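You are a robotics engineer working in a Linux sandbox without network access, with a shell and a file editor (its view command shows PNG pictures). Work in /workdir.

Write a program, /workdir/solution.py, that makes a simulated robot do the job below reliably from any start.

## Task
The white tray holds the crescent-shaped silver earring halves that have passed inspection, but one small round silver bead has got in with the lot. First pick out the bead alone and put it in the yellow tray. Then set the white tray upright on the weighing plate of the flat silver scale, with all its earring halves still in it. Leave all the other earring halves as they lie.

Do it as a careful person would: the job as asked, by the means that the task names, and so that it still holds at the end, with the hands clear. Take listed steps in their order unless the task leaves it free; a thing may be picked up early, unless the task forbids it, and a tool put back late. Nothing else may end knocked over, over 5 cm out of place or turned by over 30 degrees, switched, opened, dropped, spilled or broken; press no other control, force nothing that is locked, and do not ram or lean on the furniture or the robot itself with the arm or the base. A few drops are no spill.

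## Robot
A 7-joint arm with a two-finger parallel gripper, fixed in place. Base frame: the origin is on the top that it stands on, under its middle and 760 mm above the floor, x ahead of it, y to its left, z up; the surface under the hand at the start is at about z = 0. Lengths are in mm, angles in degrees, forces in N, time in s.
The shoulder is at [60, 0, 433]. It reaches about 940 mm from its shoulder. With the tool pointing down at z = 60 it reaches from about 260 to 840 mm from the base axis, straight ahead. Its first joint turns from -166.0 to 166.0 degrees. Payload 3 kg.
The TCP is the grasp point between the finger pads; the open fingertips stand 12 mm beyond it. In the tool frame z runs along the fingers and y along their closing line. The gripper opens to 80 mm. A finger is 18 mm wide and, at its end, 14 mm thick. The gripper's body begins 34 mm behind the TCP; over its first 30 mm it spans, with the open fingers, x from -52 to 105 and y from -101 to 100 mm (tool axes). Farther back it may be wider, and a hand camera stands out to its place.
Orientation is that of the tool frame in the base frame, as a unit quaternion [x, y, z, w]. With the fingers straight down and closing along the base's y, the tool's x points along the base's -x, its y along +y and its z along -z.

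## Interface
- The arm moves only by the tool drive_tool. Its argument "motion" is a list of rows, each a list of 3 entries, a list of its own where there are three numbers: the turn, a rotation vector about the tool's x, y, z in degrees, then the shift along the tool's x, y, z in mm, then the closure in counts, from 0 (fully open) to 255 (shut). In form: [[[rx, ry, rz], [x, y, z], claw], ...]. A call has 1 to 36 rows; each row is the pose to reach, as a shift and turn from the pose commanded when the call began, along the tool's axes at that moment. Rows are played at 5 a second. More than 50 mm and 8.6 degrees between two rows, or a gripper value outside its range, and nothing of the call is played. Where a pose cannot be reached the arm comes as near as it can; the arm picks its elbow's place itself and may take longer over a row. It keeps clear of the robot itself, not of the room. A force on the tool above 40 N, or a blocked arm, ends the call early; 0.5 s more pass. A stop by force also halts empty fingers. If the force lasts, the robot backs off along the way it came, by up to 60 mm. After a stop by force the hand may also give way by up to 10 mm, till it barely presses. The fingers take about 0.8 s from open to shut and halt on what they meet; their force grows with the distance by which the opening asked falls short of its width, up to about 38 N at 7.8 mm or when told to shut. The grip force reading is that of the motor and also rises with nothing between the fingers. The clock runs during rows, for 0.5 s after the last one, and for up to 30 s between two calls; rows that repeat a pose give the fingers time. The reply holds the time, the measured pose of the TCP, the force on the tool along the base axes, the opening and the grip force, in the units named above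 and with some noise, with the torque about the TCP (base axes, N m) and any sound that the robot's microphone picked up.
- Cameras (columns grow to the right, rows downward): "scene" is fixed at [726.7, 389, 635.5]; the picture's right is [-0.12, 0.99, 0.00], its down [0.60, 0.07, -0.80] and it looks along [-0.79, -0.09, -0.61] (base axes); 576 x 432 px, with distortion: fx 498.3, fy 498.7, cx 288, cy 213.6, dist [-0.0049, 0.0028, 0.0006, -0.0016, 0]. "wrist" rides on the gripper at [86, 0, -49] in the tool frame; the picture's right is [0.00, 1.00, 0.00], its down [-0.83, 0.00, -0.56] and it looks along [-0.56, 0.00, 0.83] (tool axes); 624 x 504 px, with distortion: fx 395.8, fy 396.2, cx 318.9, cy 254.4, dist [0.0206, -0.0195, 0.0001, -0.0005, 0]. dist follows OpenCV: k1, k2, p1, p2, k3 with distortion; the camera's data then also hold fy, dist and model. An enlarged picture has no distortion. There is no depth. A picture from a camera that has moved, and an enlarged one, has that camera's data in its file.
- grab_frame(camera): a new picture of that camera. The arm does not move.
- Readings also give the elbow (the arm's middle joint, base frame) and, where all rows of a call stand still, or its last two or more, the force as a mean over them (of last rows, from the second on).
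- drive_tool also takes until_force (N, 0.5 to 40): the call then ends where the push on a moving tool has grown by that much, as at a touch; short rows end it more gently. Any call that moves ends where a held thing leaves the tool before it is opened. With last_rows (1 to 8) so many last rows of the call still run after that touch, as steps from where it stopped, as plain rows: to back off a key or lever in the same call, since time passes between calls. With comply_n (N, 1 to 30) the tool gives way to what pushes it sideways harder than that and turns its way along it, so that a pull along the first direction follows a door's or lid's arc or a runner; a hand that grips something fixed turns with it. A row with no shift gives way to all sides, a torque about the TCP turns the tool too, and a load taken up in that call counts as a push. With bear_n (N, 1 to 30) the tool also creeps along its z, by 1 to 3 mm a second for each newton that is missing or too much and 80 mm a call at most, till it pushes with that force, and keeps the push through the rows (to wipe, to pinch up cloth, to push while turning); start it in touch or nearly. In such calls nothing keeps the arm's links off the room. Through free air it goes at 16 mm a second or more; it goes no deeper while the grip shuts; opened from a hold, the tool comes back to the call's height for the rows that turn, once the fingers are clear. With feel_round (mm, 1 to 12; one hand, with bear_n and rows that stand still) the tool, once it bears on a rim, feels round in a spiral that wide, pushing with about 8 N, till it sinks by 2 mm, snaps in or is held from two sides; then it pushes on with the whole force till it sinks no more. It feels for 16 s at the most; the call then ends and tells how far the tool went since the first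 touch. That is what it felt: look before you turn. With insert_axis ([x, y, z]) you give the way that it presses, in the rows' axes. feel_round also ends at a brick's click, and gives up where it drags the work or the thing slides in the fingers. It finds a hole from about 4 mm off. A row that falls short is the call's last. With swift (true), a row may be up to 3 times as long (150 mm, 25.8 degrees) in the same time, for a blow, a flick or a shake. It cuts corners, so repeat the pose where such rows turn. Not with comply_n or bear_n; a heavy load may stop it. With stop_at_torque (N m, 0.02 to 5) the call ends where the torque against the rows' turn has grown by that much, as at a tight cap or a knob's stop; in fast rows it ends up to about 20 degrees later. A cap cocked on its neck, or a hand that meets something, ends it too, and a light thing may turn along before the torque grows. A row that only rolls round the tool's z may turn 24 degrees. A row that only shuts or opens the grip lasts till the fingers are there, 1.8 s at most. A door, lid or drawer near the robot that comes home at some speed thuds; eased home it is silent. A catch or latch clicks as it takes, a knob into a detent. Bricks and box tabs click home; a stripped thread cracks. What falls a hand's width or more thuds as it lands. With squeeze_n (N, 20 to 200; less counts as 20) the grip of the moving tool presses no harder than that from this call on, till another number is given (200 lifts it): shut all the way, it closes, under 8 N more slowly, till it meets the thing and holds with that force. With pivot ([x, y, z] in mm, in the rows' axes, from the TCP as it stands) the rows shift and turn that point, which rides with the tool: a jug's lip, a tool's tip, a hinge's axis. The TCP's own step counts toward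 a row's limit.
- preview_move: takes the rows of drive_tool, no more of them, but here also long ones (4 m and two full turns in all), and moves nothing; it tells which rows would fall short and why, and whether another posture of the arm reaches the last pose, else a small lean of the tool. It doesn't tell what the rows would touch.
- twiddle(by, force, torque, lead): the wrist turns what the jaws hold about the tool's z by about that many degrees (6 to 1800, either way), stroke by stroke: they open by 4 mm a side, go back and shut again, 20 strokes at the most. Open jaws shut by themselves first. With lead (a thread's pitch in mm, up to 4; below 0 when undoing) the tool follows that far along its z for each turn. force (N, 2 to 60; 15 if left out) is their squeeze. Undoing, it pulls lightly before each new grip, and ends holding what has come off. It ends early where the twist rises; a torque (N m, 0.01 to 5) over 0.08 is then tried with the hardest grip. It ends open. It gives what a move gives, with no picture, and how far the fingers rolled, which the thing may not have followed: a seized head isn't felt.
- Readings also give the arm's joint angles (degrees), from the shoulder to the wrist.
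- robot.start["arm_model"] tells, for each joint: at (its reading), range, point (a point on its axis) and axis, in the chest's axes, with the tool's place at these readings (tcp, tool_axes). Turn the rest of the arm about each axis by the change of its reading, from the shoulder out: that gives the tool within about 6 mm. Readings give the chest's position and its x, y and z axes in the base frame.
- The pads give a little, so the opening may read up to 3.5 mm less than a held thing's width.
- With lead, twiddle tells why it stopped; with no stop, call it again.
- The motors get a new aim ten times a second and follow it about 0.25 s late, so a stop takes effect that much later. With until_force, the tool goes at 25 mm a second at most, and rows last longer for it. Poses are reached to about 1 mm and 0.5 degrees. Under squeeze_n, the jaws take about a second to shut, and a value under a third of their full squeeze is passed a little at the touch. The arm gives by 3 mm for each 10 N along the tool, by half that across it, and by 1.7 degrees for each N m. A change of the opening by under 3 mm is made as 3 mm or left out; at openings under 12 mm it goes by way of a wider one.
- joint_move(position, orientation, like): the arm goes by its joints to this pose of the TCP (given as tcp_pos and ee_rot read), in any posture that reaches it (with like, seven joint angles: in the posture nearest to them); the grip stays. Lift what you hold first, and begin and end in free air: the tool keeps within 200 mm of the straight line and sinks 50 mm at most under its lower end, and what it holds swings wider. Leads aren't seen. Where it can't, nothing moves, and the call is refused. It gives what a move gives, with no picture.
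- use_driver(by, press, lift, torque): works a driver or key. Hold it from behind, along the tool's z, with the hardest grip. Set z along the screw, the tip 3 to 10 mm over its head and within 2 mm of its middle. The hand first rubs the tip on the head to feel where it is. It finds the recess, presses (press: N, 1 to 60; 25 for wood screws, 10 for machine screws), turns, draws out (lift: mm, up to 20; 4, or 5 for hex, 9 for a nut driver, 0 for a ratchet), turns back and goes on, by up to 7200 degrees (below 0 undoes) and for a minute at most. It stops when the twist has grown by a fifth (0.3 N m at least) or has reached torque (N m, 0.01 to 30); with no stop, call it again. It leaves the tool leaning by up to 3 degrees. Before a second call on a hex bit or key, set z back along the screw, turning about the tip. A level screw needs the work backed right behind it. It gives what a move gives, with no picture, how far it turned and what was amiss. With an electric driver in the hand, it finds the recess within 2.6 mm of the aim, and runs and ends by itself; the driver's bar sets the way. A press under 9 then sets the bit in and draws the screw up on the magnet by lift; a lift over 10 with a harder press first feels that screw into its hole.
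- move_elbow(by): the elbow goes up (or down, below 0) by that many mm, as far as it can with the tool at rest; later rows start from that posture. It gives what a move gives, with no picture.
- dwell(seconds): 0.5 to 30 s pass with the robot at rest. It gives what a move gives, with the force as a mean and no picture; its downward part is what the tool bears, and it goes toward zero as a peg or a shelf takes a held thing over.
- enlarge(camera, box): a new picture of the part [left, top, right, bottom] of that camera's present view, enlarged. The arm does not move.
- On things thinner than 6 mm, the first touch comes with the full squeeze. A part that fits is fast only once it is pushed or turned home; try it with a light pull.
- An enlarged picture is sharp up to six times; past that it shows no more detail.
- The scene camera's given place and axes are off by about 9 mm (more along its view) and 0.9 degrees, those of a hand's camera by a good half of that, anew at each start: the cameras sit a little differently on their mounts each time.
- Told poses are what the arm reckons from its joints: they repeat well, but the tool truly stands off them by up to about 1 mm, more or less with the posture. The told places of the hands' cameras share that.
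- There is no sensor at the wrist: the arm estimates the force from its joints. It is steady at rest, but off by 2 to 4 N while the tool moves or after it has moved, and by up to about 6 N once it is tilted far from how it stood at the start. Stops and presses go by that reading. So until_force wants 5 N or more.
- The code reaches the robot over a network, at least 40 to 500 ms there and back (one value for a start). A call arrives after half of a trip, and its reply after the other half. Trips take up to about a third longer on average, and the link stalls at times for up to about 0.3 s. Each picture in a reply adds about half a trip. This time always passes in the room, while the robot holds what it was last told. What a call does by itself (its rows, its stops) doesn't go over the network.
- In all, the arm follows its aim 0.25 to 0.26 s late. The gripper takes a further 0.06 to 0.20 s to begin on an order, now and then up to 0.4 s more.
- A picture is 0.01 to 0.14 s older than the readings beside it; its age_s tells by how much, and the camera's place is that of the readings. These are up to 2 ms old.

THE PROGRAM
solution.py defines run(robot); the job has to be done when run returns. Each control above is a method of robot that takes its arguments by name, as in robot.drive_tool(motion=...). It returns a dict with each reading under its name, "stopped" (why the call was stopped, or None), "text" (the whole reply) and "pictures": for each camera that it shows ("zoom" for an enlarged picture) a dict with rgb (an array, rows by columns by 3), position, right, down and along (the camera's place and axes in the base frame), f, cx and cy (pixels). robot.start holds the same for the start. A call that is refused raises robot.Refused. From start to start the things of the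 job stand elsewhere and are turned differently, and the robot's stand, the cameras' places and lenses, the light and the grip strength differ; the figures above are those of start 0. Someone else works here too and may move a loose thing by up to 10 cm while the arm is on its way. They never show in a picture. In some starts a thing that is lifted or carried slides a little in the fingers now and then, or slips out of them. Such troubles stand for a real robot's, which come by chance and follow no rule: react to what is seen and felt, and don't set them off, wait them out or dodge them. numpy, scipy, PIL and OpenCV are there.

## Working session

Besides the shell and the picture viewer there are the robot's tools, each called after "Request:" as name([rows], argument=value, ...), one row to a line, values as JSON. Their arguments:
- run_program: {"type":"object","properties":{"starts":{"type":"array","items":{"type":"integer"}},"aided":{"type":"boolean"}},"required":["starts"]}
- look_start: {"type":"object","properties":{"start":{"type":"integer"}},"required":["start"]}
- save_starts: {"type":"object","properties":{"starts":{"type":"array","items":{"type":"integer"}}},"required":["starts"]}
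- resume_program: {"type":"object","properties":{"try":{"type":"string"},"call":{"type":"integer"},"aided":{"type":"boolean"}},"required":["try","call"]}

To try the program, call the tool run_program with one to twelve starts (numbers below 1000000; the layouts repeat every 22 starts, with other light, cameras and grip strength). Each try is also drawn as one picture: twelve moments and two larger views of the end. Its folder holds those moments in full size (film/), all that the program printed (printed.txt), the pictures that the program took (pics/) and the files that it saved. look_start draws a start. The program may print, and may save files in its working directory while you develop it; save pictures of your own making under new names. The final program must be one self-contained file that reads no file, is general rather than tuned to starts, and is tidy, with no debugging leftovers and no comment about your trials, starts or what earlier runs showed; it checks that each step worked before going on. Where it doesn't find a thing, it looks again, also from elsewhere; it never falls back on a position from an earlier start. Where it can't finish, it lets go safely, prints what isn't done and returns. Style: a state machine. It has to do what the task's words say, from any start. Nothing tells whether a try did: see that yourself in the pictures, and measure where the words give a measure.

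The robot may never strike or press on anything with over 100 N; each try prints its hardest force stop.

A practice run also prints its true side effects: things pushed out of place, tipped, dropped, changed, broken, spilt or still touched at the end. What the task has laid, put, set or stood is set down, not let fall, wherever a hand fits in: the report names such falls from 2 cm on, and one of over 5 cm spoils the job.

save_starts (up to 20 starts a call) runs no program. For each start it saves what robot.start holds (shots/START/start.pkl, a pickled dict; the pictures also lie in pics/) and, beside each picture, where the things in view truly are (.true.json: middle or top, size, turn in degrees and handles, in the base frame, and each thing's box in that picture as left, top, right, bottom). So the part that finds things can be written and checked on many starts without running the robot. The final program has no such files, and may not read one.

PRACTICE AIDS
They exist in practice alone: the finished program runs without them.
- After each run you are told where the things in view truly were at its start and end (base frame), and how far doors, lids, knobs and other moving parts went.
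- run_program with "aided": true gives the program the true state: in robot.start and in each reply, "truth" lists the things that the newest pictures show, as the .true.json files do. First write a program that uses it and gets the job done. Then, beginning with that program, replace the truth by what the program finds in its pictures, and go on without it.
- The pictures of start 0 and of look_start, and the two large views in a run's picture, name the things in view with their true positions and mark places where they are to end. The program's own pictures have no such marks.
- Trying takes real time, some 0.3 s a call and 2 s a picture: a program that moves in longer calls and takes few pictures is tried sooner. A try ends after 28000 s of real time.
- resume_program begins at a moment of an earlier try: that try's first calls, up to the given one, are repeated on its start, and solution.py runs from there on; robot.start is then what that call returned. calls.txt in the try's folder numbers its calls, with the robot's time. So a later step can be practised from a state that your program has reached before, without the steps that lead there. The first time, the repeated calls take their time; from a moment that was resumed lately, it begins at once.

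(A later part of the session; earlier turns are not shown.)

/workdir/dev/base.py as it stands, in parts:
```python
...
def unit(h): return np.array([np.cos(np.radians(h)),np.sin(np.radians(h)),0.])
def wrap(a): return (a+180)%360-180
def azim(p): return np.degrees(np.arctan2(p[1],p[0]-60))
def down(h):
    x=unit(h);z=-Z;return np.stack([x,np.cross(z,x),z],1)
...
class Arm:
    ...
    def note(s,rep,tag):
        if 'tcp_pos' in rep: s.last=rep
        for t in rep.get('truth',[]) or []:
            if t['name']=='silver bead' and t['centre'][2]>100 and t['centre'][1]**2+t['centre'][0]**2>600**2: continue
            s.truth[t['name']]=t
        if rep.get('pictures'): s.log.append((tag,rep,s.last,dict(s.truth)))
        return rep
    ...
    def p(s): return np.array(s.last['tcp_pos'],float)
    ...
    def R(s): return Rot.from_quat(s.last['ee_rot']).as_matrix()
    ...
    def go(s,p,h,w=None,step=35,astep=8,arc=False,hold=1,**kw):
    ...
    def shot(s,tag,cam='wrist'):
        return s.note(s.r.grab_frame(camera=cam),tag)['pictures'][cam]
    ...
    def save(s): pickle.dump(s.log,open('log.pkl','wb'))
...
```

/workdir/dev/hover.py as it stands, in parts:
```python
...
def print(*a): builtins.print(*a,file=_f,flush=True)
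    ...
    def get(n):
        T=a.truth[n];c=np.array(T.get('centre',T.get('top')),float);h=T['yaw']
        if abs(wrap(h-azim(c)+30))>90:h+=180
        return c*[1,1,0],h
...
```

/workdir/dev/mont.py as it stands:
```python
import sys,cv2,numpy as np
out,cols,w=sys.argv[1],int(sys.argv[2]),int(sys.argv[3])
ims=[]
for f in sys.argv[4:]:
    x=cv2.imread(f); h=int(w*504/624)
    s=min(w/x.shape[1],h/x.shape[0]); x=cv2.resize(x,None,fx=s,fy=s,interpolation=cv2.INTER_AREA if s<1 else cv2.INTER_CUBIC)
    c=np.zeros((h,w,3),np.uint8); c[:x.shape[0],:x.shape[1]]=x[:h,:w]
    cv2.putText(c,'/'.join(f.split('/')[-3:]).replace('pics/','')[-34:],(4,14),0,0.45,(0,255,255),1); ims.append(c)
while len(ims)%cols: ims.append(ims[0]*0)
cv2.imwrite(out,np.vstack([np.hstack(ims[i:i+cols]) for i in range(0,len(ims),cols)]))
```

```bash
cd /workdir && for s in 3 6 10; do echo == $s; cut -c1-170 runs/020_start$s/ev.txt; done
```

```text
== 3
[(-41, 11, 67, 0), (-38, -13, -3, 0), (-27, 30, 147, 0), (32, 25, -143, 0)]
mount -0/0 [(-41, 10, 67, 0), (-38, -13, -3, 0), (-27, 31, 147, 0), (32, 25, -143, 0)]
0/1 0/1 0/0 -2/0 -2/0 [(-40, 10, 67, 0), (-38, -14, -3, 0), (-27, 30, 147, 0), (33, 24, -143, 0)]
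-1/1 0/0 0/1 -1/0 -3/0 [(-40, 10, 68, 0), (-39, -14, -3, 0), (-26, 31, 147, 0), (32, 24, -144, 0)]
0/1 -1/0 0/0 0/0 0/0 [(-41, 9, 68, 0), (-38, -14, -2, 0), (-25, 30, 147, 0), (33, 24, -144, 0)]
0/0 -0/1 0/0 -3/0 -3/0 [(-41, 9, 68, 0), (-39, -13, -2, 0), (-27, 30, 148, 0), (32, 24, -144, 0)]
0/0 -0/0 0/0 0/0 1/0 [(-40, 9, 68, 0), (-37, -14, -3, 0), (-25, 30, 147, 0), (34, 23, -144, 0)]
0/0 -0/0 -3/0 -3/0 -3/0 [(-40, 9, 69, 0), (-38, -14, -2, 0), (-26, 29, 148, 0), (33, 24, -144, 0)]
0/0 -3/0 -3/0 -3/0 -2/0 [(-41, 9, 68, 0), (-40, -14, -1, 0), (-27, 28, 143, 0), (32, 23, -145, 0)]
-0/0 -2/0 -2/1 -2/0 -2/0 [(-41, 9, 68, 0), (-40, -14, -1, 0), (-26, 27, 144, 0), (33, 23, -145, 0)]
-0/1 -0/1 -1/1 0/1 0/1 [(-41, 9, 68, 0), (-39, -13, -1, 0), (-27, 28, 144, 0), (32, 23, -145, 0)]
-0/0 0/1 -3/0 -3/0 -3/0 [(-41, 9, 67, 0), (-39, -13, -2, 0), (-26, 27, 143, 0), (33, 23, -146, 0)]
0/0 0/0 -0/0 -0/0 -0/1 [(-41, 9, 67, 0), (-39, -13, -1, 0), (-27, 28, 143, 0), (33, 23, -146, 0)]
0/0 0/0 0/0 -0/0 0/0 [(-41, 9, 68, 0), (-40, -14, -1, 0), (-26, 27, 144, 0), (33, 23, -145, 0)]
0/0 -1/0 1/0 -2/0 -2/0 [(-41, 9, 68, 0), (-39, -13, -1, 0), (-26, 27, 143, 0), (33, 23, -145, 0)]
0/0 0/0 -0/1 0/0 0/0 [(-41, 8, 67, 0), (-39, -15, -1, 0), (-27, 27, 143, 0), (32, 22, -145, 0)]
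0/1 0/0 0/0 -1/0 -0/1 [(-40, 9, 68, 0), (-39, -15, -1, 0), (-26, 27, 144, 0), (33, 23, -145, 0)]
== 6
[(-40, 10, 67, 0), (-38, -14, -3, 0), (-26, 30, 147, 0), (33, 24, -143, 0)]
mount -1/0 [(-40, 9, 67, 0), (-38, -14, -3, 0), (-27, 30, 147, 0), (33, 25, -143, 0)]
-0/0 0/0 -1/0 -1/1 -3/0 [(-41, 9, 67, 0), (-38, -14, -3, 0), (-27, 30, 148, 0), (32, 24, -143, 0)]
-0/0 0/0 -3/0 -3/0 -3/0 [(-40, 10, 67, 0), (-37, -15, -2, 0), (-27, 30, 148, 0), (33, 25, -142, 0)]
-0/0 0/0 -0/0 -1/0 -1/0 [(-40, 10, 68, 0), (-37, -15, -2, 0), (-27, 30, 148, 0), (33, 25, -142, 0)]
0/0 -3/0 -2/0 -3/0 -2/1 [(-40, 9, 68, 0), (-38, -15, -2, 0), (-26, 29, 148, 0), (32, 23, -142, 0)]
-0/0 -1/0 1/0 0/0 -0/0 [(-40, 9, 68, 0), (-38, -15, -2, 0), (-27, 29, 148, 0), (32, 23, -142, 0)]
-0/0 0/0 0/0 -1/1 0/0 [(-40, 9, 67, 0), (-38, -15, -3, 0), (-27, 29, 147, 0), (32, 23, -143, 0)]
0/0 -0/0 -0/0 0/0 -0/0 [(-40, 9, 68, 0), (-38, -15, -3, 0), (-27, 29, 148, 0), (32, 23, -143, 0)]
-0/0 0/0 0/0 -1/0 -3/0 [(-40, 9, 67, 0), (-38, -15, -3, 0), (-27, 29, 147, 0), (33, 23, -143, 0)]
1/0 -2/0 -2/0 -2/0 -2/0 [(-41, 9, 67, 0), (-38, -14, -3, 0), (-26, 29, 147, 0), (32, 23, -143, 0)]
0/0 -0/0 -2/0 -3/0 -3/0 [(-41, 8, 67, 0), (-38, -15, -2, 0), (-27, 29, 148, 0), (32, 23, -143, 0)]
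0/0 -3/0 -3/0 -3/0 -3/0 [(-41, 9, 67, 0), (-38, -14, -3, 0), (-27, 29, 148, 0), (32, 23, -143, 0)]
0/0 -3/0 -2/0 -3/0 -3/0 [(-40, 5, 72, 0), (-38, -15, -3, 0), (-24, 17, 143, 0), (33, 20, -144, 0)]
-0/0 -3/0 -2/0 -3/0 -3/0 [(-40, 5, 72, 0), (-39, -16, -2, 0), (-24, 17, 143, 0), (33, 20, -144, 0)]
0/1 0/0 0/0 -3/0 -3/0 [(-40, 5, 71, 0), (-38, -15, -3, 0), (-24, 17, 143, 0), (34, 21, -144, 0)]
-1/1 -0/0 -2/0 -2/0 -3/0 [(-40, 4, 72, 0), (-38, -15, -2, 0), (-24, 17, 144, 0), (34, 21, -144, 0)]
== 10
[(-40, 10, 67, 0), (-38, -14, -3, 0), (-27, 31, 147, 0), (33, 24, -143, 0)]
mount -6/0 [(-40, 10, 67, 0), (-37, -13, -3, 0), (-26, 31, 147, 0), (33, 25, -143, 0)]
-0/0 0/0 -0/0 0/0 0/0 [(-40, 11, 67, 0), (-38, -13, -3, 0), (-27, 30, 147, 0), (33, 25, -143, 0)]
0/0 0/0 -2/0 -2/0 -2/0 [(-41, 9, 67, 0), (-39, -13, -3, 0), (-28, 30, 147, 0), (32, 24, -143, 0)]
0/0 0/0 0/0 0/0 -0/0 [(-40, 10, 67, 0), (-38, -13, -3, 0), (-27, 30, 147, 0), (33, 25, -144, 0)]
-1/1 -2/0 -3/0 -3/0 -2/0 [(-41, 10, 67, 0), (-40, -13, -5, 0), (-27, 30, 146, 0), (32, 24, -141, 0)]
-0/0 -0/1 -0/0 -0/1 -0/0 [(-40, -13, -5, 0), (-40, 11, 67, 0), (-26, 29, 145, 0), (33, 25, -142, 0)]
0/0 -0/1 0/0 -0/1 0/0 [(-41, 11, 67, 0), (-40, -12, -6, 0), (-26, 31, 145, 0), (33, 24, -142, 0)]
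0/0 -3/0 -3/0 -3/0 -3/0 [(-40, -13, -6, 0), (-40, 10, 66, 0), (-27, 29, 145, 0), (32, 24, -142, 0)]
0/0 -3/0 -3/0 -3/0 -3/0 [(-41, -12, -6, 0), (-41, 11, 67, 0), (-27, 30, 145, 0), (32, 24, -142, 0)]
1/0 -0/0 -3/0 -3/0 -3/0 [(-40, -12, -5, 0), (-40, 11, 67, 0), (-27, 30, 145, 0), (32, 24, -142, 0)]
0/0 1/0 -3/0 -3/0 -3/0 [(-41, 10, 67, 0), (-40, -12, -5, 0), (-27, 30, 145, 0), (32, 24, -141, 0)]
-0/1 -3/0 -3/0 -3/0 -3/0 [(-42, 8, 62, 0), (-41, -14, -8, 0), (-27, 27, 140, 0), (32, 23, -129, 0)]
-0/0 -1/0 -2/0 -2/0 -2/0 [(-43, 7, 63, 0), (-42, -15, -7, 0), (-27, 25, 140, 0), (33, 23, -129, 0)]
0/0 0/1 0/0 0/1 0/0 [(-42, 8, 62, 0), (-41, -14, -8, 0), (-26, 26, 140, 0), (33, 23, -129, 0)]
-0/0 0/0 0/0 -0/0 -0/0 [(-42, 7, 62, 0), (-41, -14, -8, 0), (-26, 26, 140, 0), (33, 23, -129, 0)]
0/0 -0/0 0/0 -0/0 -1/0 [(-42, -14, -7, 0), (-42, 8, 62, 0), (-27, 27, 140, 0), (32, 23, -129, 0)]
```

```bash
cd /workdir && python3 - <<'EOF'
import pickle,numpy as np,json
from scipy.spatial.transform import Rotation as Rot
for s in range(40):
    d=pickle.load(open(f'shots/{s}/start.pkl','rb'));R=Rot.from_quat(d['ee_rot']).as_matrix()
    T={t['name']:t for f in('scene','wrist') for t in json.load(open(f'shots/{s}/pics/000_{f}.true.json'))['things']}
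    g=lambda n:(np.round(T[n].get('centre',T[n].get('top'))[:2]).astype(int).tolist(),int(T[n]['yaw'])) if n in T else None
    print(s,np.round(d['tcp_pos']).astype(int).tolist(),'h',int(np.degrees(np.arctan2(R[1,0],R[0,0]))),'tilt',int(np.degrees(np.arccos(-R[2,2]))),np.round(d['joint angles']).astype(int).tolist(),g('good parts tray'),g('bent parts tray'),g('bench scale pan'))
print(d['arm_model'])
EOF
```

```text
0 [-196, 519, 335] h 180 tilt 0 [129, 12, -13, 118, 4, 50, 114] ([65, 315], 93) ([83, 460], 94) ([247, 384], 92)
1 [73, 495, 284] h 180 tilt 0 [88, 4, 0, 138, 0, 38, 88] ([65, 315], 93) ([68, 484], -85) ([247, 384], 92)
2 [467, 310, 330] h 179 tilt 0 [37, 2, 1, 133, 0, 46, 37] ([304, 212], 48) ([411, 310], -130) ([482, 132], 47)
3 [332, 308, 305] h 179 tilt 0 [47, -12, 2, 152, 1, 39, 48] ([269, 177], 48) ([410, 321], 46) ([446, 97], 47)
4 [336, -260, 337] h -179 tilt 0 [-43, -21, 0, 156, 0, 45, -43] ([177, -198], -42) ([273, -314], 143) ([97, -376], -43)
5 [347, 340, 242] h 180 tilt 0 [50, 3, 0, 148, 0, 29, 50] ([269, 177], 48) ([354, 269], 43) ([446, 97], 47)
6 [476, 94, 289] h 180 tilt 0 [10, -7, 3, 150, 0, 36, 12] ([304, 212], 48) ([389, 304], 43) ([482, 132], 47)
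7 [457, 324, 297] h 180 tilt 0 [39, 5, 1, 134, 0, 41, 39] ([269, 177], 48) ([354, 269], 43) ([446, 97], 47)
8 [541, 8, 282] h 180 tilt 0 [-22, 3, 23, 140, -2, 37, 2] ([304, 212], 48) ([389, 304], 43) ([482, 132], 47)
9 [535, 45, 240] h 180 tilt 0 [5, 7, 0, 142, 0, 30, 5] ([269, 177], 48) ([354, 269], 43) ([446, 97], 47)
10 [266, 467, 323] h 180 tilt 0 [66, 2, 0, 133, 0, 44, 66] ([304, 212], 48) ([389, 304], 43) ([482, 132], 47)
11 [265, 334, 339] h 180 tilt 0 [56, -19, 2, 154, 1, 45, 58] ([269, 177], 48) ([354, 269], 43) ([446, 97], 47)
12 [160, 433, 312] h 180 tilt 0 [74, -7, 3, 146, 1, 41, 77] ([304, 212], 48) ([389, 304], 43) ([482, 132], 47)
13 [450, 332, 309] h 180 tilt 0 [40, 4, 0, 133, 0, 43, 40] ([269, 177], 48) ([354, 269], 43) ([446, 97], 47)
14 [481, 259, 325] h 179 tilt 0 [30, 0, 1, 136, 0, 44, 32] ([304, 212], 48) ([389, 304], 43) ([482, 132], 47)
15 [438, 337, 268] h 179 tilt 0 [42, 8, 0, 136, 0, 36, 42] ([269, 177], 48) ([354, 269], 43) ([446, 97], 47)
16 [148, 534, 294] h 180 tilt 0 [80, 10, 0, 128, 0, 42, 81] ([304, 212], 48) ([389, 304], 43) ([482, 132], 47)
17 [222, 419, 281] h 180 tilt 0 [67, -2, 2, 146, 0, 36, 69] ([269, 177], 48) ([354, 269], 43) ([446, 97], 47)
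18 [485, 280, 263] h 180 tilt 0 [33, 9, 0, 136, 0, 36, 33] ([304, 212], 48) ([389, 304], 43) ([482, 132], 47)
19 [324, 388, 232] h 179 tilt 0 [54, 8, 2, 143, -1, 29, 56] ([269, 177], 48) ([354, 269], 43) ([446, 97], 47)
20 [521, 17, 247] h 179 tilt 0 [1, 4, 1, 145, 0, 31, 2] ([304, 212], 48) ([389, 304], 43) ([482, 132], 47)
21 [477, 88, 323] h 180 tilt 0 [10, -11, 2, 149, 1, 42, 11] ([304, 212], 48) ([389, 304], 43) ([482, 132], 47)
22 [-49, 408, 334] h 180 tilt 0 [69, -16, 37, 149, 14, 45, 95] ([65, 315], 93) ([83, 460], 94) ([247, 384], 92)
23 [-91, 323, 282] h 180 tilt 0 [48, -49, 74, 158, 59, 58, 73] ([65, 315], 93) ([68, 484], -85) ([247, 384], 92)
24 [121, 405, 297] h 179 tilt 0 [78, -11, 4, 153, 1, 38, 81] ([304, 212], 48) ([411, 310], -130) ([482, 132], 47)
25 [440, 346, 328] h 180 tilt 0 [42, 2, 1, 132, 0, 45, 42] ([269, 177], 48) ([410, 321], 46) ([446, 97], 47)
26 [398, -244, 286] h 180 tilt 0 [-36, -8, 0, 152, 0, 36, -36] ([177, -198], -42) ([273, -314], 143) ([97, -376], -43)
27 [451, 283, 305] h -179 tilt 0 [35, 0, 1, 140, 0, 41, 36] ([269, 177], 48) ([354, 269], 43) ([446, 97], 47)
28 [265, 378, 272] h 180 tilt 0 [58, -4, 3, 150, 0, 33, 61] ([304, 212], 48) ([389, 304], 43) ([482, 132], 47)
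29 [473, 300, 276] h 180 tilt 0 [35, 7, 1, 135, 0, 38, 36] ([269, 177], 48) ([354, 269], 43) ([446, 97], 47)
30 [294, 412, 246] h 180 tilt 0 [60, 6, 0, 143, 0, 31, 60] ([304, 212], 48) ([389, 304], 43) ([482, 132], 47)
31 [485, -19, 319] h -179 tilt 0 [0, -11, -3, 149, -1, 41, -2] ([269, 177], 48) ([354, 269], 43) ([446, 97], 47)
32 [560, -20, 241] h 180 tilt 0 [-3, 10, 1, 138, 0, 32, -2] ([304, 212], 48) ([389, 304], 43) ([482, 132], 47)
33 [501, -39, 295] h 180 tilt 0 [21, -6, -26, 147, -4, 38, -2] ([269, 177], 48) ([354, 269], 43) ([446, 97], 47)
34 [329, 314, 279] h 180 tilt 0 [47, -7, 2, 153, 0, 34, 49] ([304, 212], 48) ([389, 304], 43) ([482, 132], 47)
35 [168, 512, 246] h 179 tilt 0 [78, 13, 0, 133, 0, 34, 78] ([269, 177], 48) ([354, 269], 43) ([446, 97], 47)
36 [453, 328, 305] h 179 tilt 0 [39, 4, 1, 134, 0, 42, 40] ([304, 212], 48) ([389, 304], 43) ([482, 132], 47)
37 [522, 3, 328] h -179 tilt 0 [2, -6, -2, 142, 0, 44, 1] ([269, 177], 48) ([354, 269], 43) ([446, 97], 47)
38 [554, 13, 233] h 179 tilt 0 [2, 11, 0, 139, 0, 31, 2] ([304, 212], 48) ([389, 304], 43) ([482, 132], 47)
39 [169, 418, 267] h 180 tilt 0 [74, -3, 2, 150, 0, 33, 75] ([269, 177], 48) ([354, 269], 43) ([446, 97], 47)
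{'at': [73.91, -2.61, 1.5, 150.0, 0.11, 32.62, 75.3], 'range': [[-164.0, 164.0], [-99.0, 99.0], [-164.0, 164.0], [6.0, 174.0], [-164.0, 164.0], [-33.0, 179.0], [-209.0, 119.0]], 'point': [[60.0, 0.0, 0.0], [60.0, 0.0, 0.0], [56.0, -13.8, 315.7], [76.8, 65.9, 319.5], [146.7, 333.4, 40.5], [146.7, 333.4, 40.5], [169.0, 418.5, -66.5]], 'axis': [[0.0, 0.0, 1.0], [-0.9608, 0.2771, 0.0], [-0.0126, -0.0438, 0.999], [-0.9678, 0.2519, -0.0012], [0.1367, 0.5213, -0.8424], [-0.9674, 0.2534, -0.0002], [0.0001, -0.0001, -1.0]], 'slides': [False, False, False, False, False, False, False], 'tcp': [169.0, 418.5, -166.5], 'tool_axes': [[-1.0, -0.0004, -0.0001], [-0.0004, 1.0, -0.0001], [0.0001, -0.0001, -1.0]]}
```

```bash
cd /workdir && cat > dev/reach.py <<'EOF'
import builtins
_f=open('dbg.txt','w');_g=open('ev.txt','w')
def print(*a): builtins.print(*a,file=_f,flush=True)
def ev(*a): builtins.print(*a,file=_g,flush=True)
def run(robot):
    a=Arm(robot)
    try: job(a,robot)
    finally: a.save()
def job(a,robot):
    def get(n):
        T=a.truth[n];c=np.array(T.get('centre',T.get('top')),float);h=T['yaw']
        if abs(wrap(h-azim(c)+30))>90:h+=180
        return c*[1,1,0],h
    def prev(way):
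        p0,R0=a.p,a.R
        m=[[Rot.from_matrix(R0.T@R).as_rotvec(degrees=True).tolist(),(R0.T@(q-p0)).tolist(),a.claw] for q,R in way]
        return robot.preview_move(motion=m)
    def jm(p,h):
        az=azim(p)
        try:
            r=a.note(robot.joint_move(position=list(map(float,p)),orientation=Rot.from_matrix(down(h)).as_quat().tolist(),like=[az,0,0,150,0,30,-180-wrap(h-az)]),'jm')
            ev('jm',np.round(p),r['time_s'],r['tcp_pos'],r['joint angles'],r['stopped'])
        except robot.Refused as e: ev('refused',e)
    c,h=get('good parts tray');az=azim(c);u=unit(az);r=np.hypot(*(c-SH)[:2])
    if a.p[2]<310:a.go(a.p*[1,1,0]+Z*310,a.heading)
    ev(a.last['joint angles'])
    jm(SH+u*(r+170)+Z*310,az);a.shot('s0');a.shot('s0','scene')
    s,hs=get('bench scale pan')
    a.go(SH+u*(r+85)+Z*200,az,arc=True);a.shot('s1');ev(a.last['tcp_pos'],a.last['joint angles'])
    a.go(SH+u*(r+30)+Z*110,az,22);a.shot('s2');ev(a.last['tcp_pos'],a.last['joint angles'])
    a.go(c+Z*55,h,22);a.shot('s3');ev(a.last['tcp_pos'],a.last['joint angles'])
    for along in(-35,0,35):
        o=[]
        for dh in(-90,-70,-50,25):
            for lean in (0,15,30):
                R=Rot.from_rotvec(unit(h+90)*lean,degrees=True).as_matrix()@down(h+dh)
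                q=c+unit(h)*along
                t=prev([(q+Z*55,down(h+dh/2)),(q+Z*19-R[:,2]*32,R),(q+Z*19,R)])
                ok='every row is in reach' in t['text']
                if ok: break
            o.append((dh,lean if ok else t['text'][:0]+'no'))
            if not ok and along==0 and dh==-90: ev({k:v for k,v in t.items()})
        ev(along,o)
    a.go(SH+u*(r+30)+Z*110,az,80)
    for nm,pt,z in(('scale',s,280),('yellow',get('bent parts tray')[0],130)):
        hh=azim(pt);a.go(pt+unit(hh)*(0.675*z-53)+Z*z,hh,arc=True);a.shot(nm);ev(nm,a.last['tcp_pos'],a.last['joint angles'])
EOF
cat dev/base.py dev/reach.py > solution.py
```

```text
(no output)
```

Request:
run_program(starts=[23,4,7], aided=true)

```text
start 23: the program ran to its end; ended at 20 s after 51 calls; force stops 0; side effects: none; picture: runs/021_start23/film.png
truly, at the start (base frame, mm): silver bead middle [62.0, 318.0, 9.0], turned 90.0 degrees; bent parts tray middle [68.0, 484.0, 10.0], turned -85.0 degrees; good parts tray middle [65.0, 315.0, 10.0], turned 93.0 degrees; bench scale pan top [247.0, 384.0, 18.0], turned 92.0 degrees; broken parts tray middle [-40.0, 315.0, 10.0], turned 86.0 degrees; set-aside earring half middle [38.0, 346.0, 5.0], turned -50.0 degrees; set-aside earring half middle [57.0, 275.0, 5.0], turned 160.0 degrees; set-aside earring half middle [80.0, 278.0, 5.0], turned 90.0 degrees; magnifying glass middle [-55.0, 520.0, 9.0], turned 105.0 degrees
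truly, at the end (base frame, mm): silver bead middle [62.0, 318.0, 9.0], turned 90.0 degrees; bent parts tray middle [68.0, 484.0, 10.0], turned -85.0 degrees; good parts tray middle [65.0, 315.0, 10.0], turned 93.0 degrees; bench scale pan top [247.0, 384.0, 18.0], turned 92.0 degrees; broken parts tray middle [-40.0, 315.0, 10.0], turned 86.0 degrees; set-aside earring half middle [38.0, 346.0, 5.0], turned -50.0 degrees; magnifying glass middle [-55.0, 520.0, 9.0], turned 105.0 degrees; bench scale middle [265.0, 385.0, 9.0], turned 92.0 degrees; parts shovel middle [179.0, 579.0, 7.0], turned 22.0 degrees; lid middle [-45.0, 730.0, 51.0], turned 94.0 degrees; tweezers leaf middle [301.0, 269.0, 4.0], turned to -0.0 degrees (shut 0.0, open 6.0); steel tweezers middle [293.0, 264.0, 4.0], turned 168.0 degrees; samples drawer middle [105.0, 742.0, 126.0], slid to 0.0 (shut 0.0, open 105.0); packing box middle [-45.0, 730.0, 26.0], turned 94.0 degrees; gold drawer middle [105.0, 742.0, 74.0], slid to 0.0 (shut 0.0, open 105.0)
truly, parts that move: tweezers leaf turns from 0 (shut) to 6 (open) degrees: -0 at the start, -0 to -0 on the way, -0 at the end; samples drawer slides from 0 (shut) to 105 (open) mm: 0 at the start, 0 to 0 on the way, 0 at the end; gold drawer slides from 0 (shut) to 105 (open) mm: 0 at the start, 0 to 0 on the way, 0 at the end; recast drawer slides from 0 (shut) to 105 (open) mm: 0 at the start, 0 to 0 on the way, 0 at the end

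start 4: the program ran to its end; ended at 28 s after 35 calls; force stops 0; side effects: none; picture: runs/021_start4/film.png
truly, at the start (base frame, mm): silver bead middle [181.0, -198.0, 9.0], turned -45.0 degrees; bent parts tray middle [273.0, -314.0, 10.0], turned 143.0 degrees; good parts tray middle [177.0, -198.0, 10.0], turned -42.0 degrees; bench scale pan top [97.0, -376.0, 18.0], turned -43.0 degrees; recast drawer middle [451.0, -528.0, 178.0], slid to 0.0 (shut 0.0, open 105.0); magnifying glass middle [407.0, -258.0, 9.0], turned -30.0 degrees; samples drawer middle [451.0, -528.0, 126.0], slid to 0.0 (shut 0.0, open 105.0); broken parts tray middle [251.0, -124.0, 10.0], turned -49.0 degrees; bent drawer middle [384.0, -595.0, 178.0], slid to 0.0 (shut 0.0, open 105.0); lid middle [548.0, -413.0, 51.0], turned -41.0 degrees; gold drawer middle [451.0, -528.0, 74.0], slid to 0.0 (shut 0.0, open 105.0); parts shovel middle [283.0, -466.0, 7.0], turned -113.0 degrees; beads drawer middle [384.0, -595.0, 126.0], slid to 0.0 (shut 0.0, open 105.0); packing box middle [548.0, -413.0, 26.0], turned -41.0 degrees; small parts chest middle [386.0, -598.0, 108.0], turned -135.0 degrees; black drawer middle [384.0, -595.0, 74.0], slid to 0.0 (shut 0.0, open 105.0)
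truly, at the end (base frame, mm): silver bead middle [181.0, -198.0, 9.0], turned -45.0 degrees; bent parts tray middle [273.0, -314.0, 10.0], turned 143.0 degrees; good parts tray middle [177.0, -198.0, 10.0], turned -42.0 degrees; bench scale pan top [97.0, -376.0, 18.0], turned -43.0 degrees; parts shovel middle [283.0, -466.0, 7.0], turned -113.0 degrees; magnifying glass middle [407.0, -258.0, 9.0], turned -30.0 degrees; set-aside earring half middle [218.0, -201.0, 5.0], turned 175.0 degrees; samples drawer middle [451.0, -528.0, 126.0], slid to 0.0 (shut 0.0, open 105.0); bench scale middle [85.0, -389.0, 9.0], turned -43.0 degrees; recast drawer middle [451.0, -528.0, 178.0], slid to 0.0 (shut 0.0, open 105.0); gold drawer middle [451.0, -528.0, 74.0], slid to 0.0 (shut 0.0, open 105.0); set-aside earring half middle [140.0, -183.0, 5.0], turned -45.0 degrees; set-aside earring half middle [178.0, -157.0, 5.0], turned 105.0 degrees; broken parts tray middle [251.0, -124.0, 10.0], turned -49.0 degrees; set-aside earring half middle [154.0, -164.0, 5.0], turned 25.0 degrees; plated drawer middle [451.0, -528.0, 22.0], slid to 0.0 (shut 0.0, open 105.0)
truly, parts that move: recast drawer slides from 0 (shut) to 105 (open) mm: 0 at the start, 0 to 0 on the way, 0 at the end; samples drawer slides from 0 (shut) to 105 (open) mm: 0 at the start, 0 to 0 on the way, 0 at the end; bent drawer slides from 0 (shut) to 105 (open) mm: 0 at the start, 0 to 0 on the way, 0 at the end; gold drawer slides from 0 (shut) to 105 (open) mm: 0 at the start, 0 to 0 on the way, 0 at the end; beads drawer slides from 0 (shut) to 105 (open) mm: 0 at the start, 0 to 0 on the way, 0 at the end; black drawer slides from 0 (shut) to 105 (open) mm: 0 at the start, 0 to 0 on the way, 0 at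 the end; rose drawer slides from 0 (shut) to 105 (open) mm: 0 at the start, 0 to 0 on the way, 0 at the end; rings drawer slides from 0 (shut) to 105 (open) mm: 0 at the start, 0 to 0 on the way, 0 at the end

start 7: the program ran to its end; ended at 31 s after 28 calls; force stops 0; side effects: none; picture: runs/021_start7/film.png
truly, at the start (base frame, mm): silver bead middle [269.0, 181.0, 9.0], turned 45.0 degrees; bent parts tray middle [354.0, 269.0, 10.0], turned 43.0 degrees; good parts tray middle [269.0, 177.0, 10.0], turned 48.0 degrees; bench scale pan top [446.0, 97.0, 18.0], turned 47.0 degrees; recast drawer middle [599.0, 451.0, 178.0], slid to 0.0 (shut 0.0, open 105.0); sample earring half middle [568.0, 443.0, 117.0], turned -135.0 degrees; bent drawer middle [666.0, 383.0, 178.0], slid to 0.0 (shut 0.0, open 105.0); bent earring half middle [669.0, 364.0, 169.0], turned -104.0 degrees; samples drawer middle [599.0, 451.0, 126.0], slid to 0.0 (shut 0.0, open 105.0); beads drawer middle [666.0, 383.0, 126.0], slid to 0.0 (shut 0.0, open 105.0); gold drawer middle [599.0, 451.0, 74.0], slid to 0.0 (shut 0.0, open 105.0); small parts chest middle [669.0, 386.0, 108.0], turned -45.0 degrees; rose drawer middle [734.0, 316.0, 178.0], slid to 0.0 (shut 0.0, open 105.0); parts shovel middle [536.0, 283.0, 7.0], turned -23.0 degrees; black drawer middle [666.0, 383.0, 74.0], slid to 0.0 (shut 0.0, open 105.0); rings drawer middle [734.0, 316.0, 126.0], slid to 0.0 (shut 0.0, open 105.0)
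truly, at the end (base frame, mm): silver bead middle [269.0, 181.0, 9.0], turned 45.0 degrees; bent parts tray middle [354.0, 269.0, 10.0], turned 43.0 degrees; good parts tray middle [269.0, 177.0, 10.0], turned 48.0 degrees; bench scale pan top [446.0, 97.0, 18.0], turned 47.0 degrees; set-aside earring half middle [272.0, 218.0, 5.0], turned -95.0 degrees; magnifying glass middle [329.0, 407.0, 9.0], turned 60.0 degrees; parts shovel middle [536.0, 283.0, 7.0], turned -23.0 degrees; broken parts tray middle [195.0, 251.0, 10.0], turned 41.0 degrees; set-aside earring half middle [228.0, 177.0, 5.0], turned -165.0 degrees; set-aside earring half middle [253.0, 140.0, 5.0], turned 45.0 degrees; set-aside earring half middle [234.0, 154.0, 5.0], turned 115.0 degrees; bench scale middle [460.0, 85.0, 9.0], turned 47.0 degrees; samples drawer middle [599.0, 451.0, 126.0], slid to 0.0 (shut 0.0, open 105.0); recast drawer middle [599.0, 451.0, 178.0], slid to 0.0 (shut 0.0, open 105.0); gold drawer middle [599.0, 451.0, 74.0], slid to 0.0 (shut 0.0, open 105.0); lid middle [484.0, 548.0, 51.0], turned 49.0 degrees
truly, parts that move: recast drawer slides from 0 (shut) to 105 (open) mm: 0 at the start, 0 to 0 on the way, 0 at the end; bent drawer slides from 0 (shut) to 105 (open) mm: 0 at the start, 0 to 0 on the way, 0 at the end; samples drawer slides from 0 (shut) to 105 (open) mm: 0 at the start, 0 to 0 on the way, 0 at the end; beads drawer slides from 0 (shut) to 105 (open) mm: 0 at the start, 0 to 0 on the way, 0 at the end; gold drawer slides from 0 (shut) to 105 (open) mm: 0 at the start, 0 to 0 on the way, 0 at the end; rose drawer slides from 0 (shut) to 105 (open) mm: 0 at the start, 0 to 0 on the way, 0 at the end; black drawer slides from 0 (shut) to 105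 (open) mm: 0 at the start, 0 to 0 on the way, 0 at the end; rings drawer slides from 0 (shut) to 105 (open) mm: 0 at the start, 0 to 0 on the way, 0 at the end
```

```bash
cd /workdir && for s in 23 4 7; do echo == $s; cut -c1-600 runs/021_start$s/ev.txt; done
```

```text
== 23
[51.0, -51.3, 68.4, 157.4, 55.1, 62.2, 74.8]
refused it found no way there; nothing moved
[-39.6, 359.0, 269.6] [27.5, -78.6, 82.5, 153.4, 78.2, 83.3, -45.1]
[-31.6, 358.3, 258.0] [25.8, -87.3, 84.4, 153.9, 83.7, 90.0, -59.9]
[-31.7, 358.3, 258.0] [25.8, -87.3, 84.4, 153.9, 83.7, 90.0, -59.8]
-35 [(-90, 'no'), (-70, 'no'), (-50, 'no'), (25, 'no')]
{'stopped': None, 'text': "would fall short: row 1, 2, 3 (row 1: the arm would meet the robot's body; short by 229.0 mm and 116.0 degrees; another posture of the arm reaches the last pose)", 'would fall short': "row 1, 2, 3 (row 1: the arm would meet the robot's body; short by 229.0 mm and 116.0 degrees; another posture of the arm reaches the last pose)", 'truth': [{'name': 'silver bead', 'centre': [62.0, 318.0, 9.0], 'size': [9.0, 9.0, 9.0], 'yaw': 90.0, 'tilt': 0, 'foot_top_z': [4.0, 13.0]}, {'name': 'bent parts tray', 'centre': [68.0, 484.0, 10.0], 'size': [110.0, 80.0, 20.0], 'yaw': -85.0,
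0 [(-90, 'no'), (-70, 'no'), (-50, 'no'), (25, 'no')]
35 [(-90, 'no'), (-70, 'no'), (-50, 'no'), (25, 'no')]
scale [-31.6, 358.3, 257.9] [25.8, -87.3, 84.4, 153.9, 83.7, 90.0, -59.8]
yellow [-31.7, 358.3, 257.9] [25.8, -87.3, 84.4, 153.9, 83.7, 90.0, -59.8]
== 4
[-43.1, -21.2, -0.2, 156.3, -0.2, 45.1, -43.3]
jm [ 263. -344.  310.] 4.0 [263.5, -344.3, 309.5] [-45.6, -14.5, -14.5, 154.4, -5.6, 39.7, -175.8] None
[219.7, -270.7, 201.0] [-45.0, -6.9, -16.8, 171.3, -7.3, 15.3, -175.1]
[191.8, -223.5, 110.0] [-68.8, 18.2, 15.4, 174.1, 22.7, -12.6, -197.3]
[177.6, -197.8, 54.9] [-65.4, 36.4, 7.6, 172.0, 9.8, -28.1, -205.5]
-35 [(-90, 'no'), (-70, 'no'), (-50, 'no'), (25, 'no')]
0 [(-90, 15), (-70, 0), (-50, 0), (25, 0)]
35 [(-90, 0), (-70, 0), (-50, 0), (25, 0)]
scale [111.7, -511.9, 279.4] [-57.4, 8.4, -26.6, 133.9, 5.9, 38.9, -184.4]
yellow [292.7, -342.8, 130.2] [-46.8, 19.8, -6.3, 150.8, 12.7, 9.9, -189.4]
== 7
[38.5, 3.7, 0.7, 133.6, -0.1, 42.8, 39.3]
jm [399. 287. 310.] 7.5 [399.2, 286.8, 309.7] [39.6, -6.8, 0.7, 146.6, -0.3, 40.0, -179.7] None
[332.8, 232.6, 200.5] [39.6, -0.8, 0.9, 163.5, 1.0, 17.4, -181.0]
[291.5, 196.0, 109.9] [41.7, 18.2, -2.2, 168.4, -3.9, -6.8, -176.5]
[269.2, 177.2, 55.4] [41.4, 33.3, -2.1, 166.8, -4.0, -19.8, -184.8]
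-35 [(-90, 0), (-70, 0), (-50, 0), (25, 15)]
0 [(-90, 0), (-70, 0), (-50, 0), (25, 0)]
35 [(-90, 0), (-70, 0), (-50, 0), (25, 0)]
scale [578.9, 130.1, 279.2] [21.7, 10.6, -7.6, 129.6, 2.0, 40.3, -181.2]
yellow [379.8, 292.2, 129.2] [39.8, 21.3, 1.8, 147.9, -4.7, 10.8, -176.4]
```

Request:
save_starts(starts=[44,45,66,67,88,89,110,111,132,133,48,70,92,114,154,155,176,177,136,158])

```text
shots/44: start.pkl, pics/000_scene.true.json, pics/000_wrist.true.json
shots/45: start.pkl, pics/000_scene.true.json, pics/000_wrist.true.json
shots/66: start.pkl, pics/000_scene.true.json, pics/000_wrist.true.json
shots/67: start.pkl, pics/000_scene.true.json, pics/000_wrist.true.json
shots/88: start.pkl, pics/000_scene.true.json, pics/000_wrist.true.json
shots/89: start.pkl, pics/000_scene.true.json, pics/000_wrist.true.json
shots/110: start.pkl, pics/000_scene.true.json, pics/000_wrist.true.json
shots/111: start.pkl, pics/000_scene.true.json, pics/000_wrist.true.json
shots/132: start.pkl, pics/000_scene.true.json, pics/000_wrist.true.json
shots/133: start.pkl, pics/000_scene.true.json, pics/000_wrist.true.json
shots/48: start.pkl, pics/000_scene.true.json, pics/000_wrist.true.json
shots/70: start.pkl, pics/000_scene.true.json, pics/000_wrist.true.json
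shots/92: start.pkl, pics/000_scene.true.json, pics/000_wrist.true.json
shots/114: start.pkl, pics/000_scene.true.json, pics/000_wrist.true.json
shots/154: start.pkl, pics/000_scene.true.json, pics/000_wrist.true.json
shots/155: start.pkl, pics/000_scene.true.json, pics/000_wrist.true.json
shots/176: start.pkl, pics/000_scene.true.json, pics/000_wrist.true.json
shots/177: start.pkl, pics/000_scene.true.json, pics/000_wrist.true.json
shots/136: start.pkl, pics/000_scene.true.json, pics/000_wrist.true.json
shots/158: start.pkl, pics/000_scene.true.json, pics/000_wrist.true.json
```

```bash
cd /workdir && python3 - <<'EOF'
import pickle,numpy as np,json,os
from scipy.spatial.transform import Rotation as Rot
S=sorted(int(s) for s in os.listdir('shots') if int(s)>39)
for s in S:
    d=pickle.load(open(f'shots/{s}/start.pkl','rb'));R=Rot.from_quat(d['ee_rot']).as_matrix()
    T={t['name']:t for f in('scene','wrist') for t in json.load(open(f'shots/{s}/pics/000_{f}.true.json'))['things']}
    g=lambda n:(np.round(T[n].get('centre',T[n].get('top'))[:2]).astype(int).tolist(),int(T[n]['yaw'])) if n in T else None
    print(s,np.round(d['tcp_pos']).astype(int).tolist(),np.round(d['joint angles']).astype(int).tolist(),g('good parts tray'))
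EOF
python3 dev/mont.py /tmp/a.png 5 330 $(for s in 1 2 4 5 8 9 13 17 20 23 26 31 33 44 45 66 48 70 89 111; do echo shots/$s/pics/000_scene.png; done)
```

```text
44 [140, 464, 233] [80, 8, 0, 143, 0, 29, 80] ([65, 315], 93)
45 [332, 353, 245] [52, 3, 0, 148, 0, 30, 52] ([65, 315], 93)
48 [464, -144, 316] [18, -13, -38, 149, -12, 42, -11] ([177, -198], -42)
66 [188, 406, 263] [70, -3, 3, 151, 0, 32, 72] ([65, 315], 93)
67 [421, 370, 338] [45, 2, 0, 131, 0, 47, 46] ([65, 315], 93)
70 [-16, -479, 231] [-98, 10, -1, 140, 0, 30, -99] ([177, -198], -42)
88 [-146, 348, 292] [20, 61, 99, 148, -67, 70, -193] ([65, 315], 93)
89 [-140, 467, 312] [123, 3, -10, 134, 1, 43, 113] ([65, 315], 93)
92 [158, -526, 322] [-79, 6, 0, 128, 0, 46, -80] ([177, -198], -42)
110 [484, 281, 315] [33, 3, 0, 134, 0, 43, 34] ([65, 315], 93)
111 [427, 229, 244] [31, 1, 1, 150, 0, 29, 32] ([65, 315], 93)
114 [174, -396, 232] [-73, 0, -1, 154, 0, 26, -74] ([177, -198], -42)
132 [483, 284, 284] [34, 6, 0, 135, 0, 39, 34] ([65, 315], 93)
133 [323, 362, 268] [54, -1, 0, 147, 0, 33, 54] ([65, 315], 93)
136 [475, -93, 274] [42, -8, -56, 151, -12, 35, -4] ([177, -198], -42)
154 [489, 273, 291] [31, 5, 2, 135, 0, 40, 32] ([65, 315], 93)
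155 [89, 505, 315] [87, 2, 0, 134, 0, 43, 87] ([65, 315], 93)
158 [250, -423, 318] [-66, -4, 0, 142, 0, 42, -66] ([177, -198], -42)
176 [478, 291, 278] [34, 7, 0, 135, 0, 38, 35] ([65, 315], 93)
177 [-272, 490, 253] [8, -54, 107, 114, 61, 63, 87] ([65, 315], 93)
```

View /tmp/a.png

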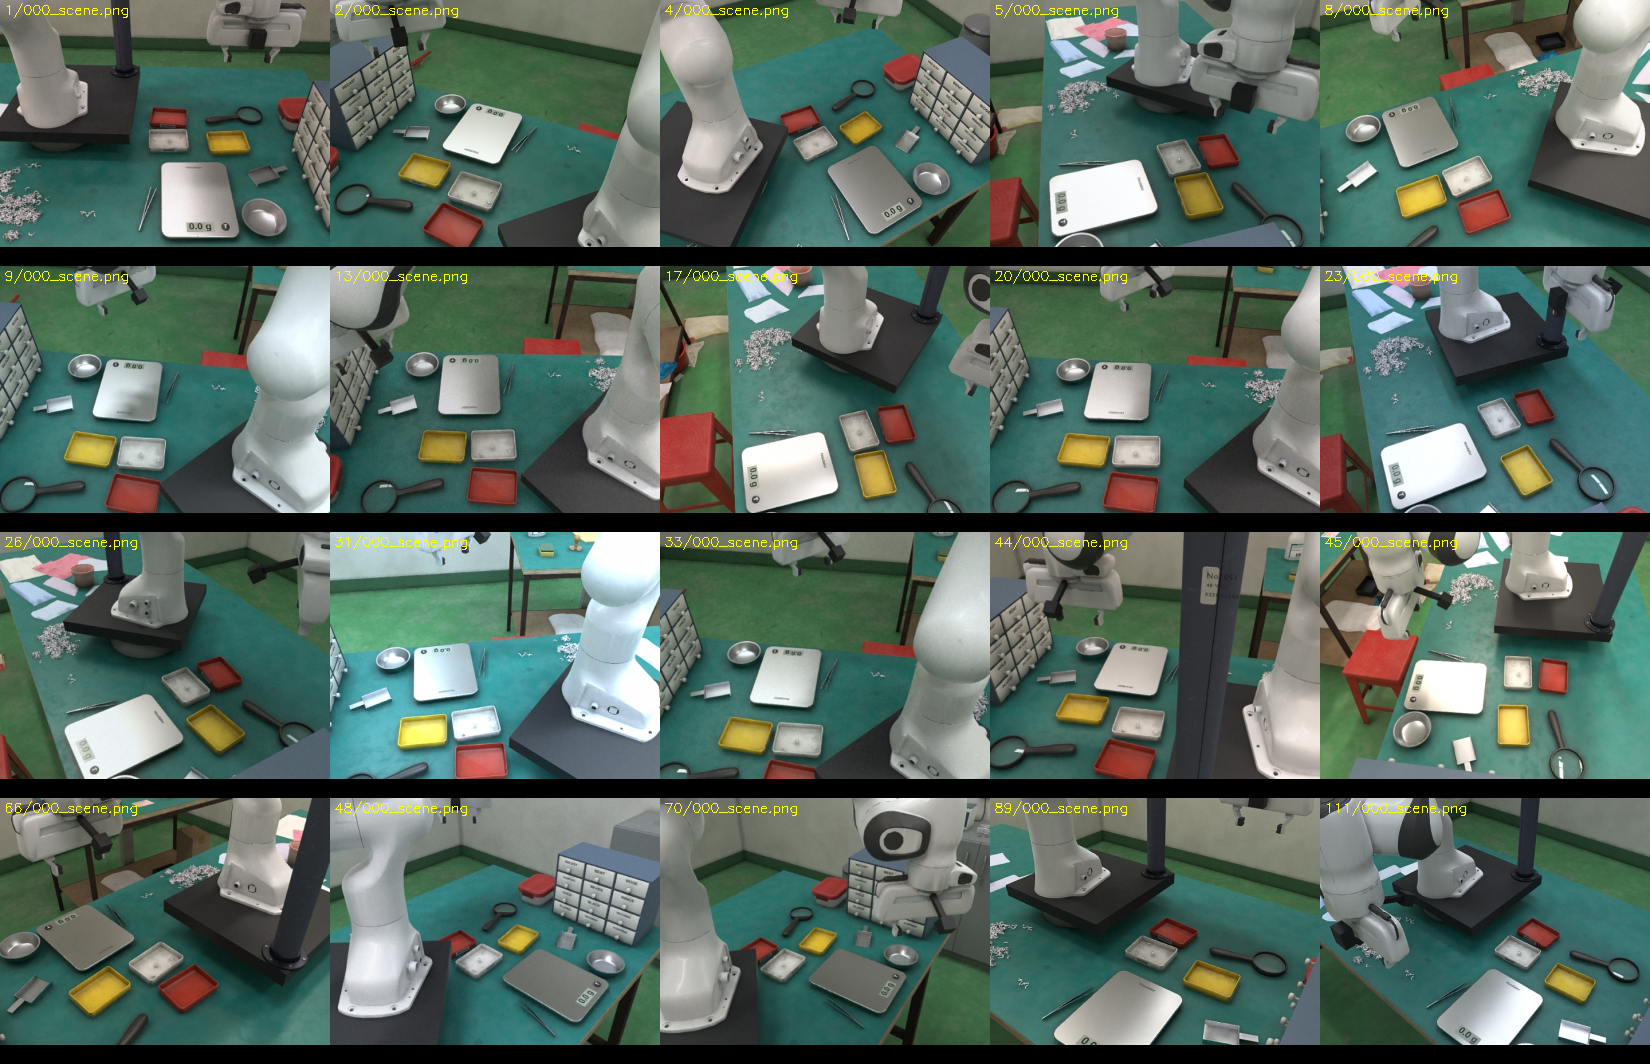

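```bash
cd /workdir && cat > dev/untangle.py <<'EOF'
import builtins
_f=open('dbg.txt','w');_g=open('ev.txt','w')
def print(*a): builtins.print(*a,file=_f,flush=True)
def ev(*a): builtins.print(*a,file=_g,flush=True)
def run(robot):
    a=Arm(robot)
    def st(tag): ev(tag,a.last['time_s'],a.last['tcp_pos'],round(a.heading),np.round(a.last['joint angles']).astype(int).tolist(),a.last['elbow'],a.last['stopped'])
    def jm(p,h):
        az=azim(p)
        try:
            a.note(robot.joint_move(position=list(map(float,p)),orientation=Rot.from_matrix(down(h)).as_quat().tolist(),like=[az,0,0,150,0,30,wrap(180+az-h+45)-45]),'jm');st('jm');return True
        except robot.Refused as e: ev('refused',e);return False
    def shift(p):
        n=int(np.ceil(np.linalg.norm(p-a.p)/40));d=a.R.T@(p-a.p)
        a.note(robot.drive_tool(motion=[[[0,0,0],(d*k/n).tolist(),0] for k in range(1,n+1)]),'m');st('shift')
    c=np.array(a.truth['good parts tray']['centre'])*[1,1,0];az=azim(c);u=unit(az);r=np.hypot(*(c-SH)[:2])
    goal=SH+u*(r+170)+Z*310
    st('start')
    if a.p[2]<305:shift(a.p*[1,1,0]+Z*310)
    shift(SH+u*500+Z*310)
    rep=a.note(robot.move_elbow(by=400),'e');st('elbow')
    if not jm(goal,az):
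        jm(SH+u*500+Z*310,az-90);jm(goal,az)
EOF
cat dev/base.py dev/untangle.py > solution.py
```

```text
(no output)
```

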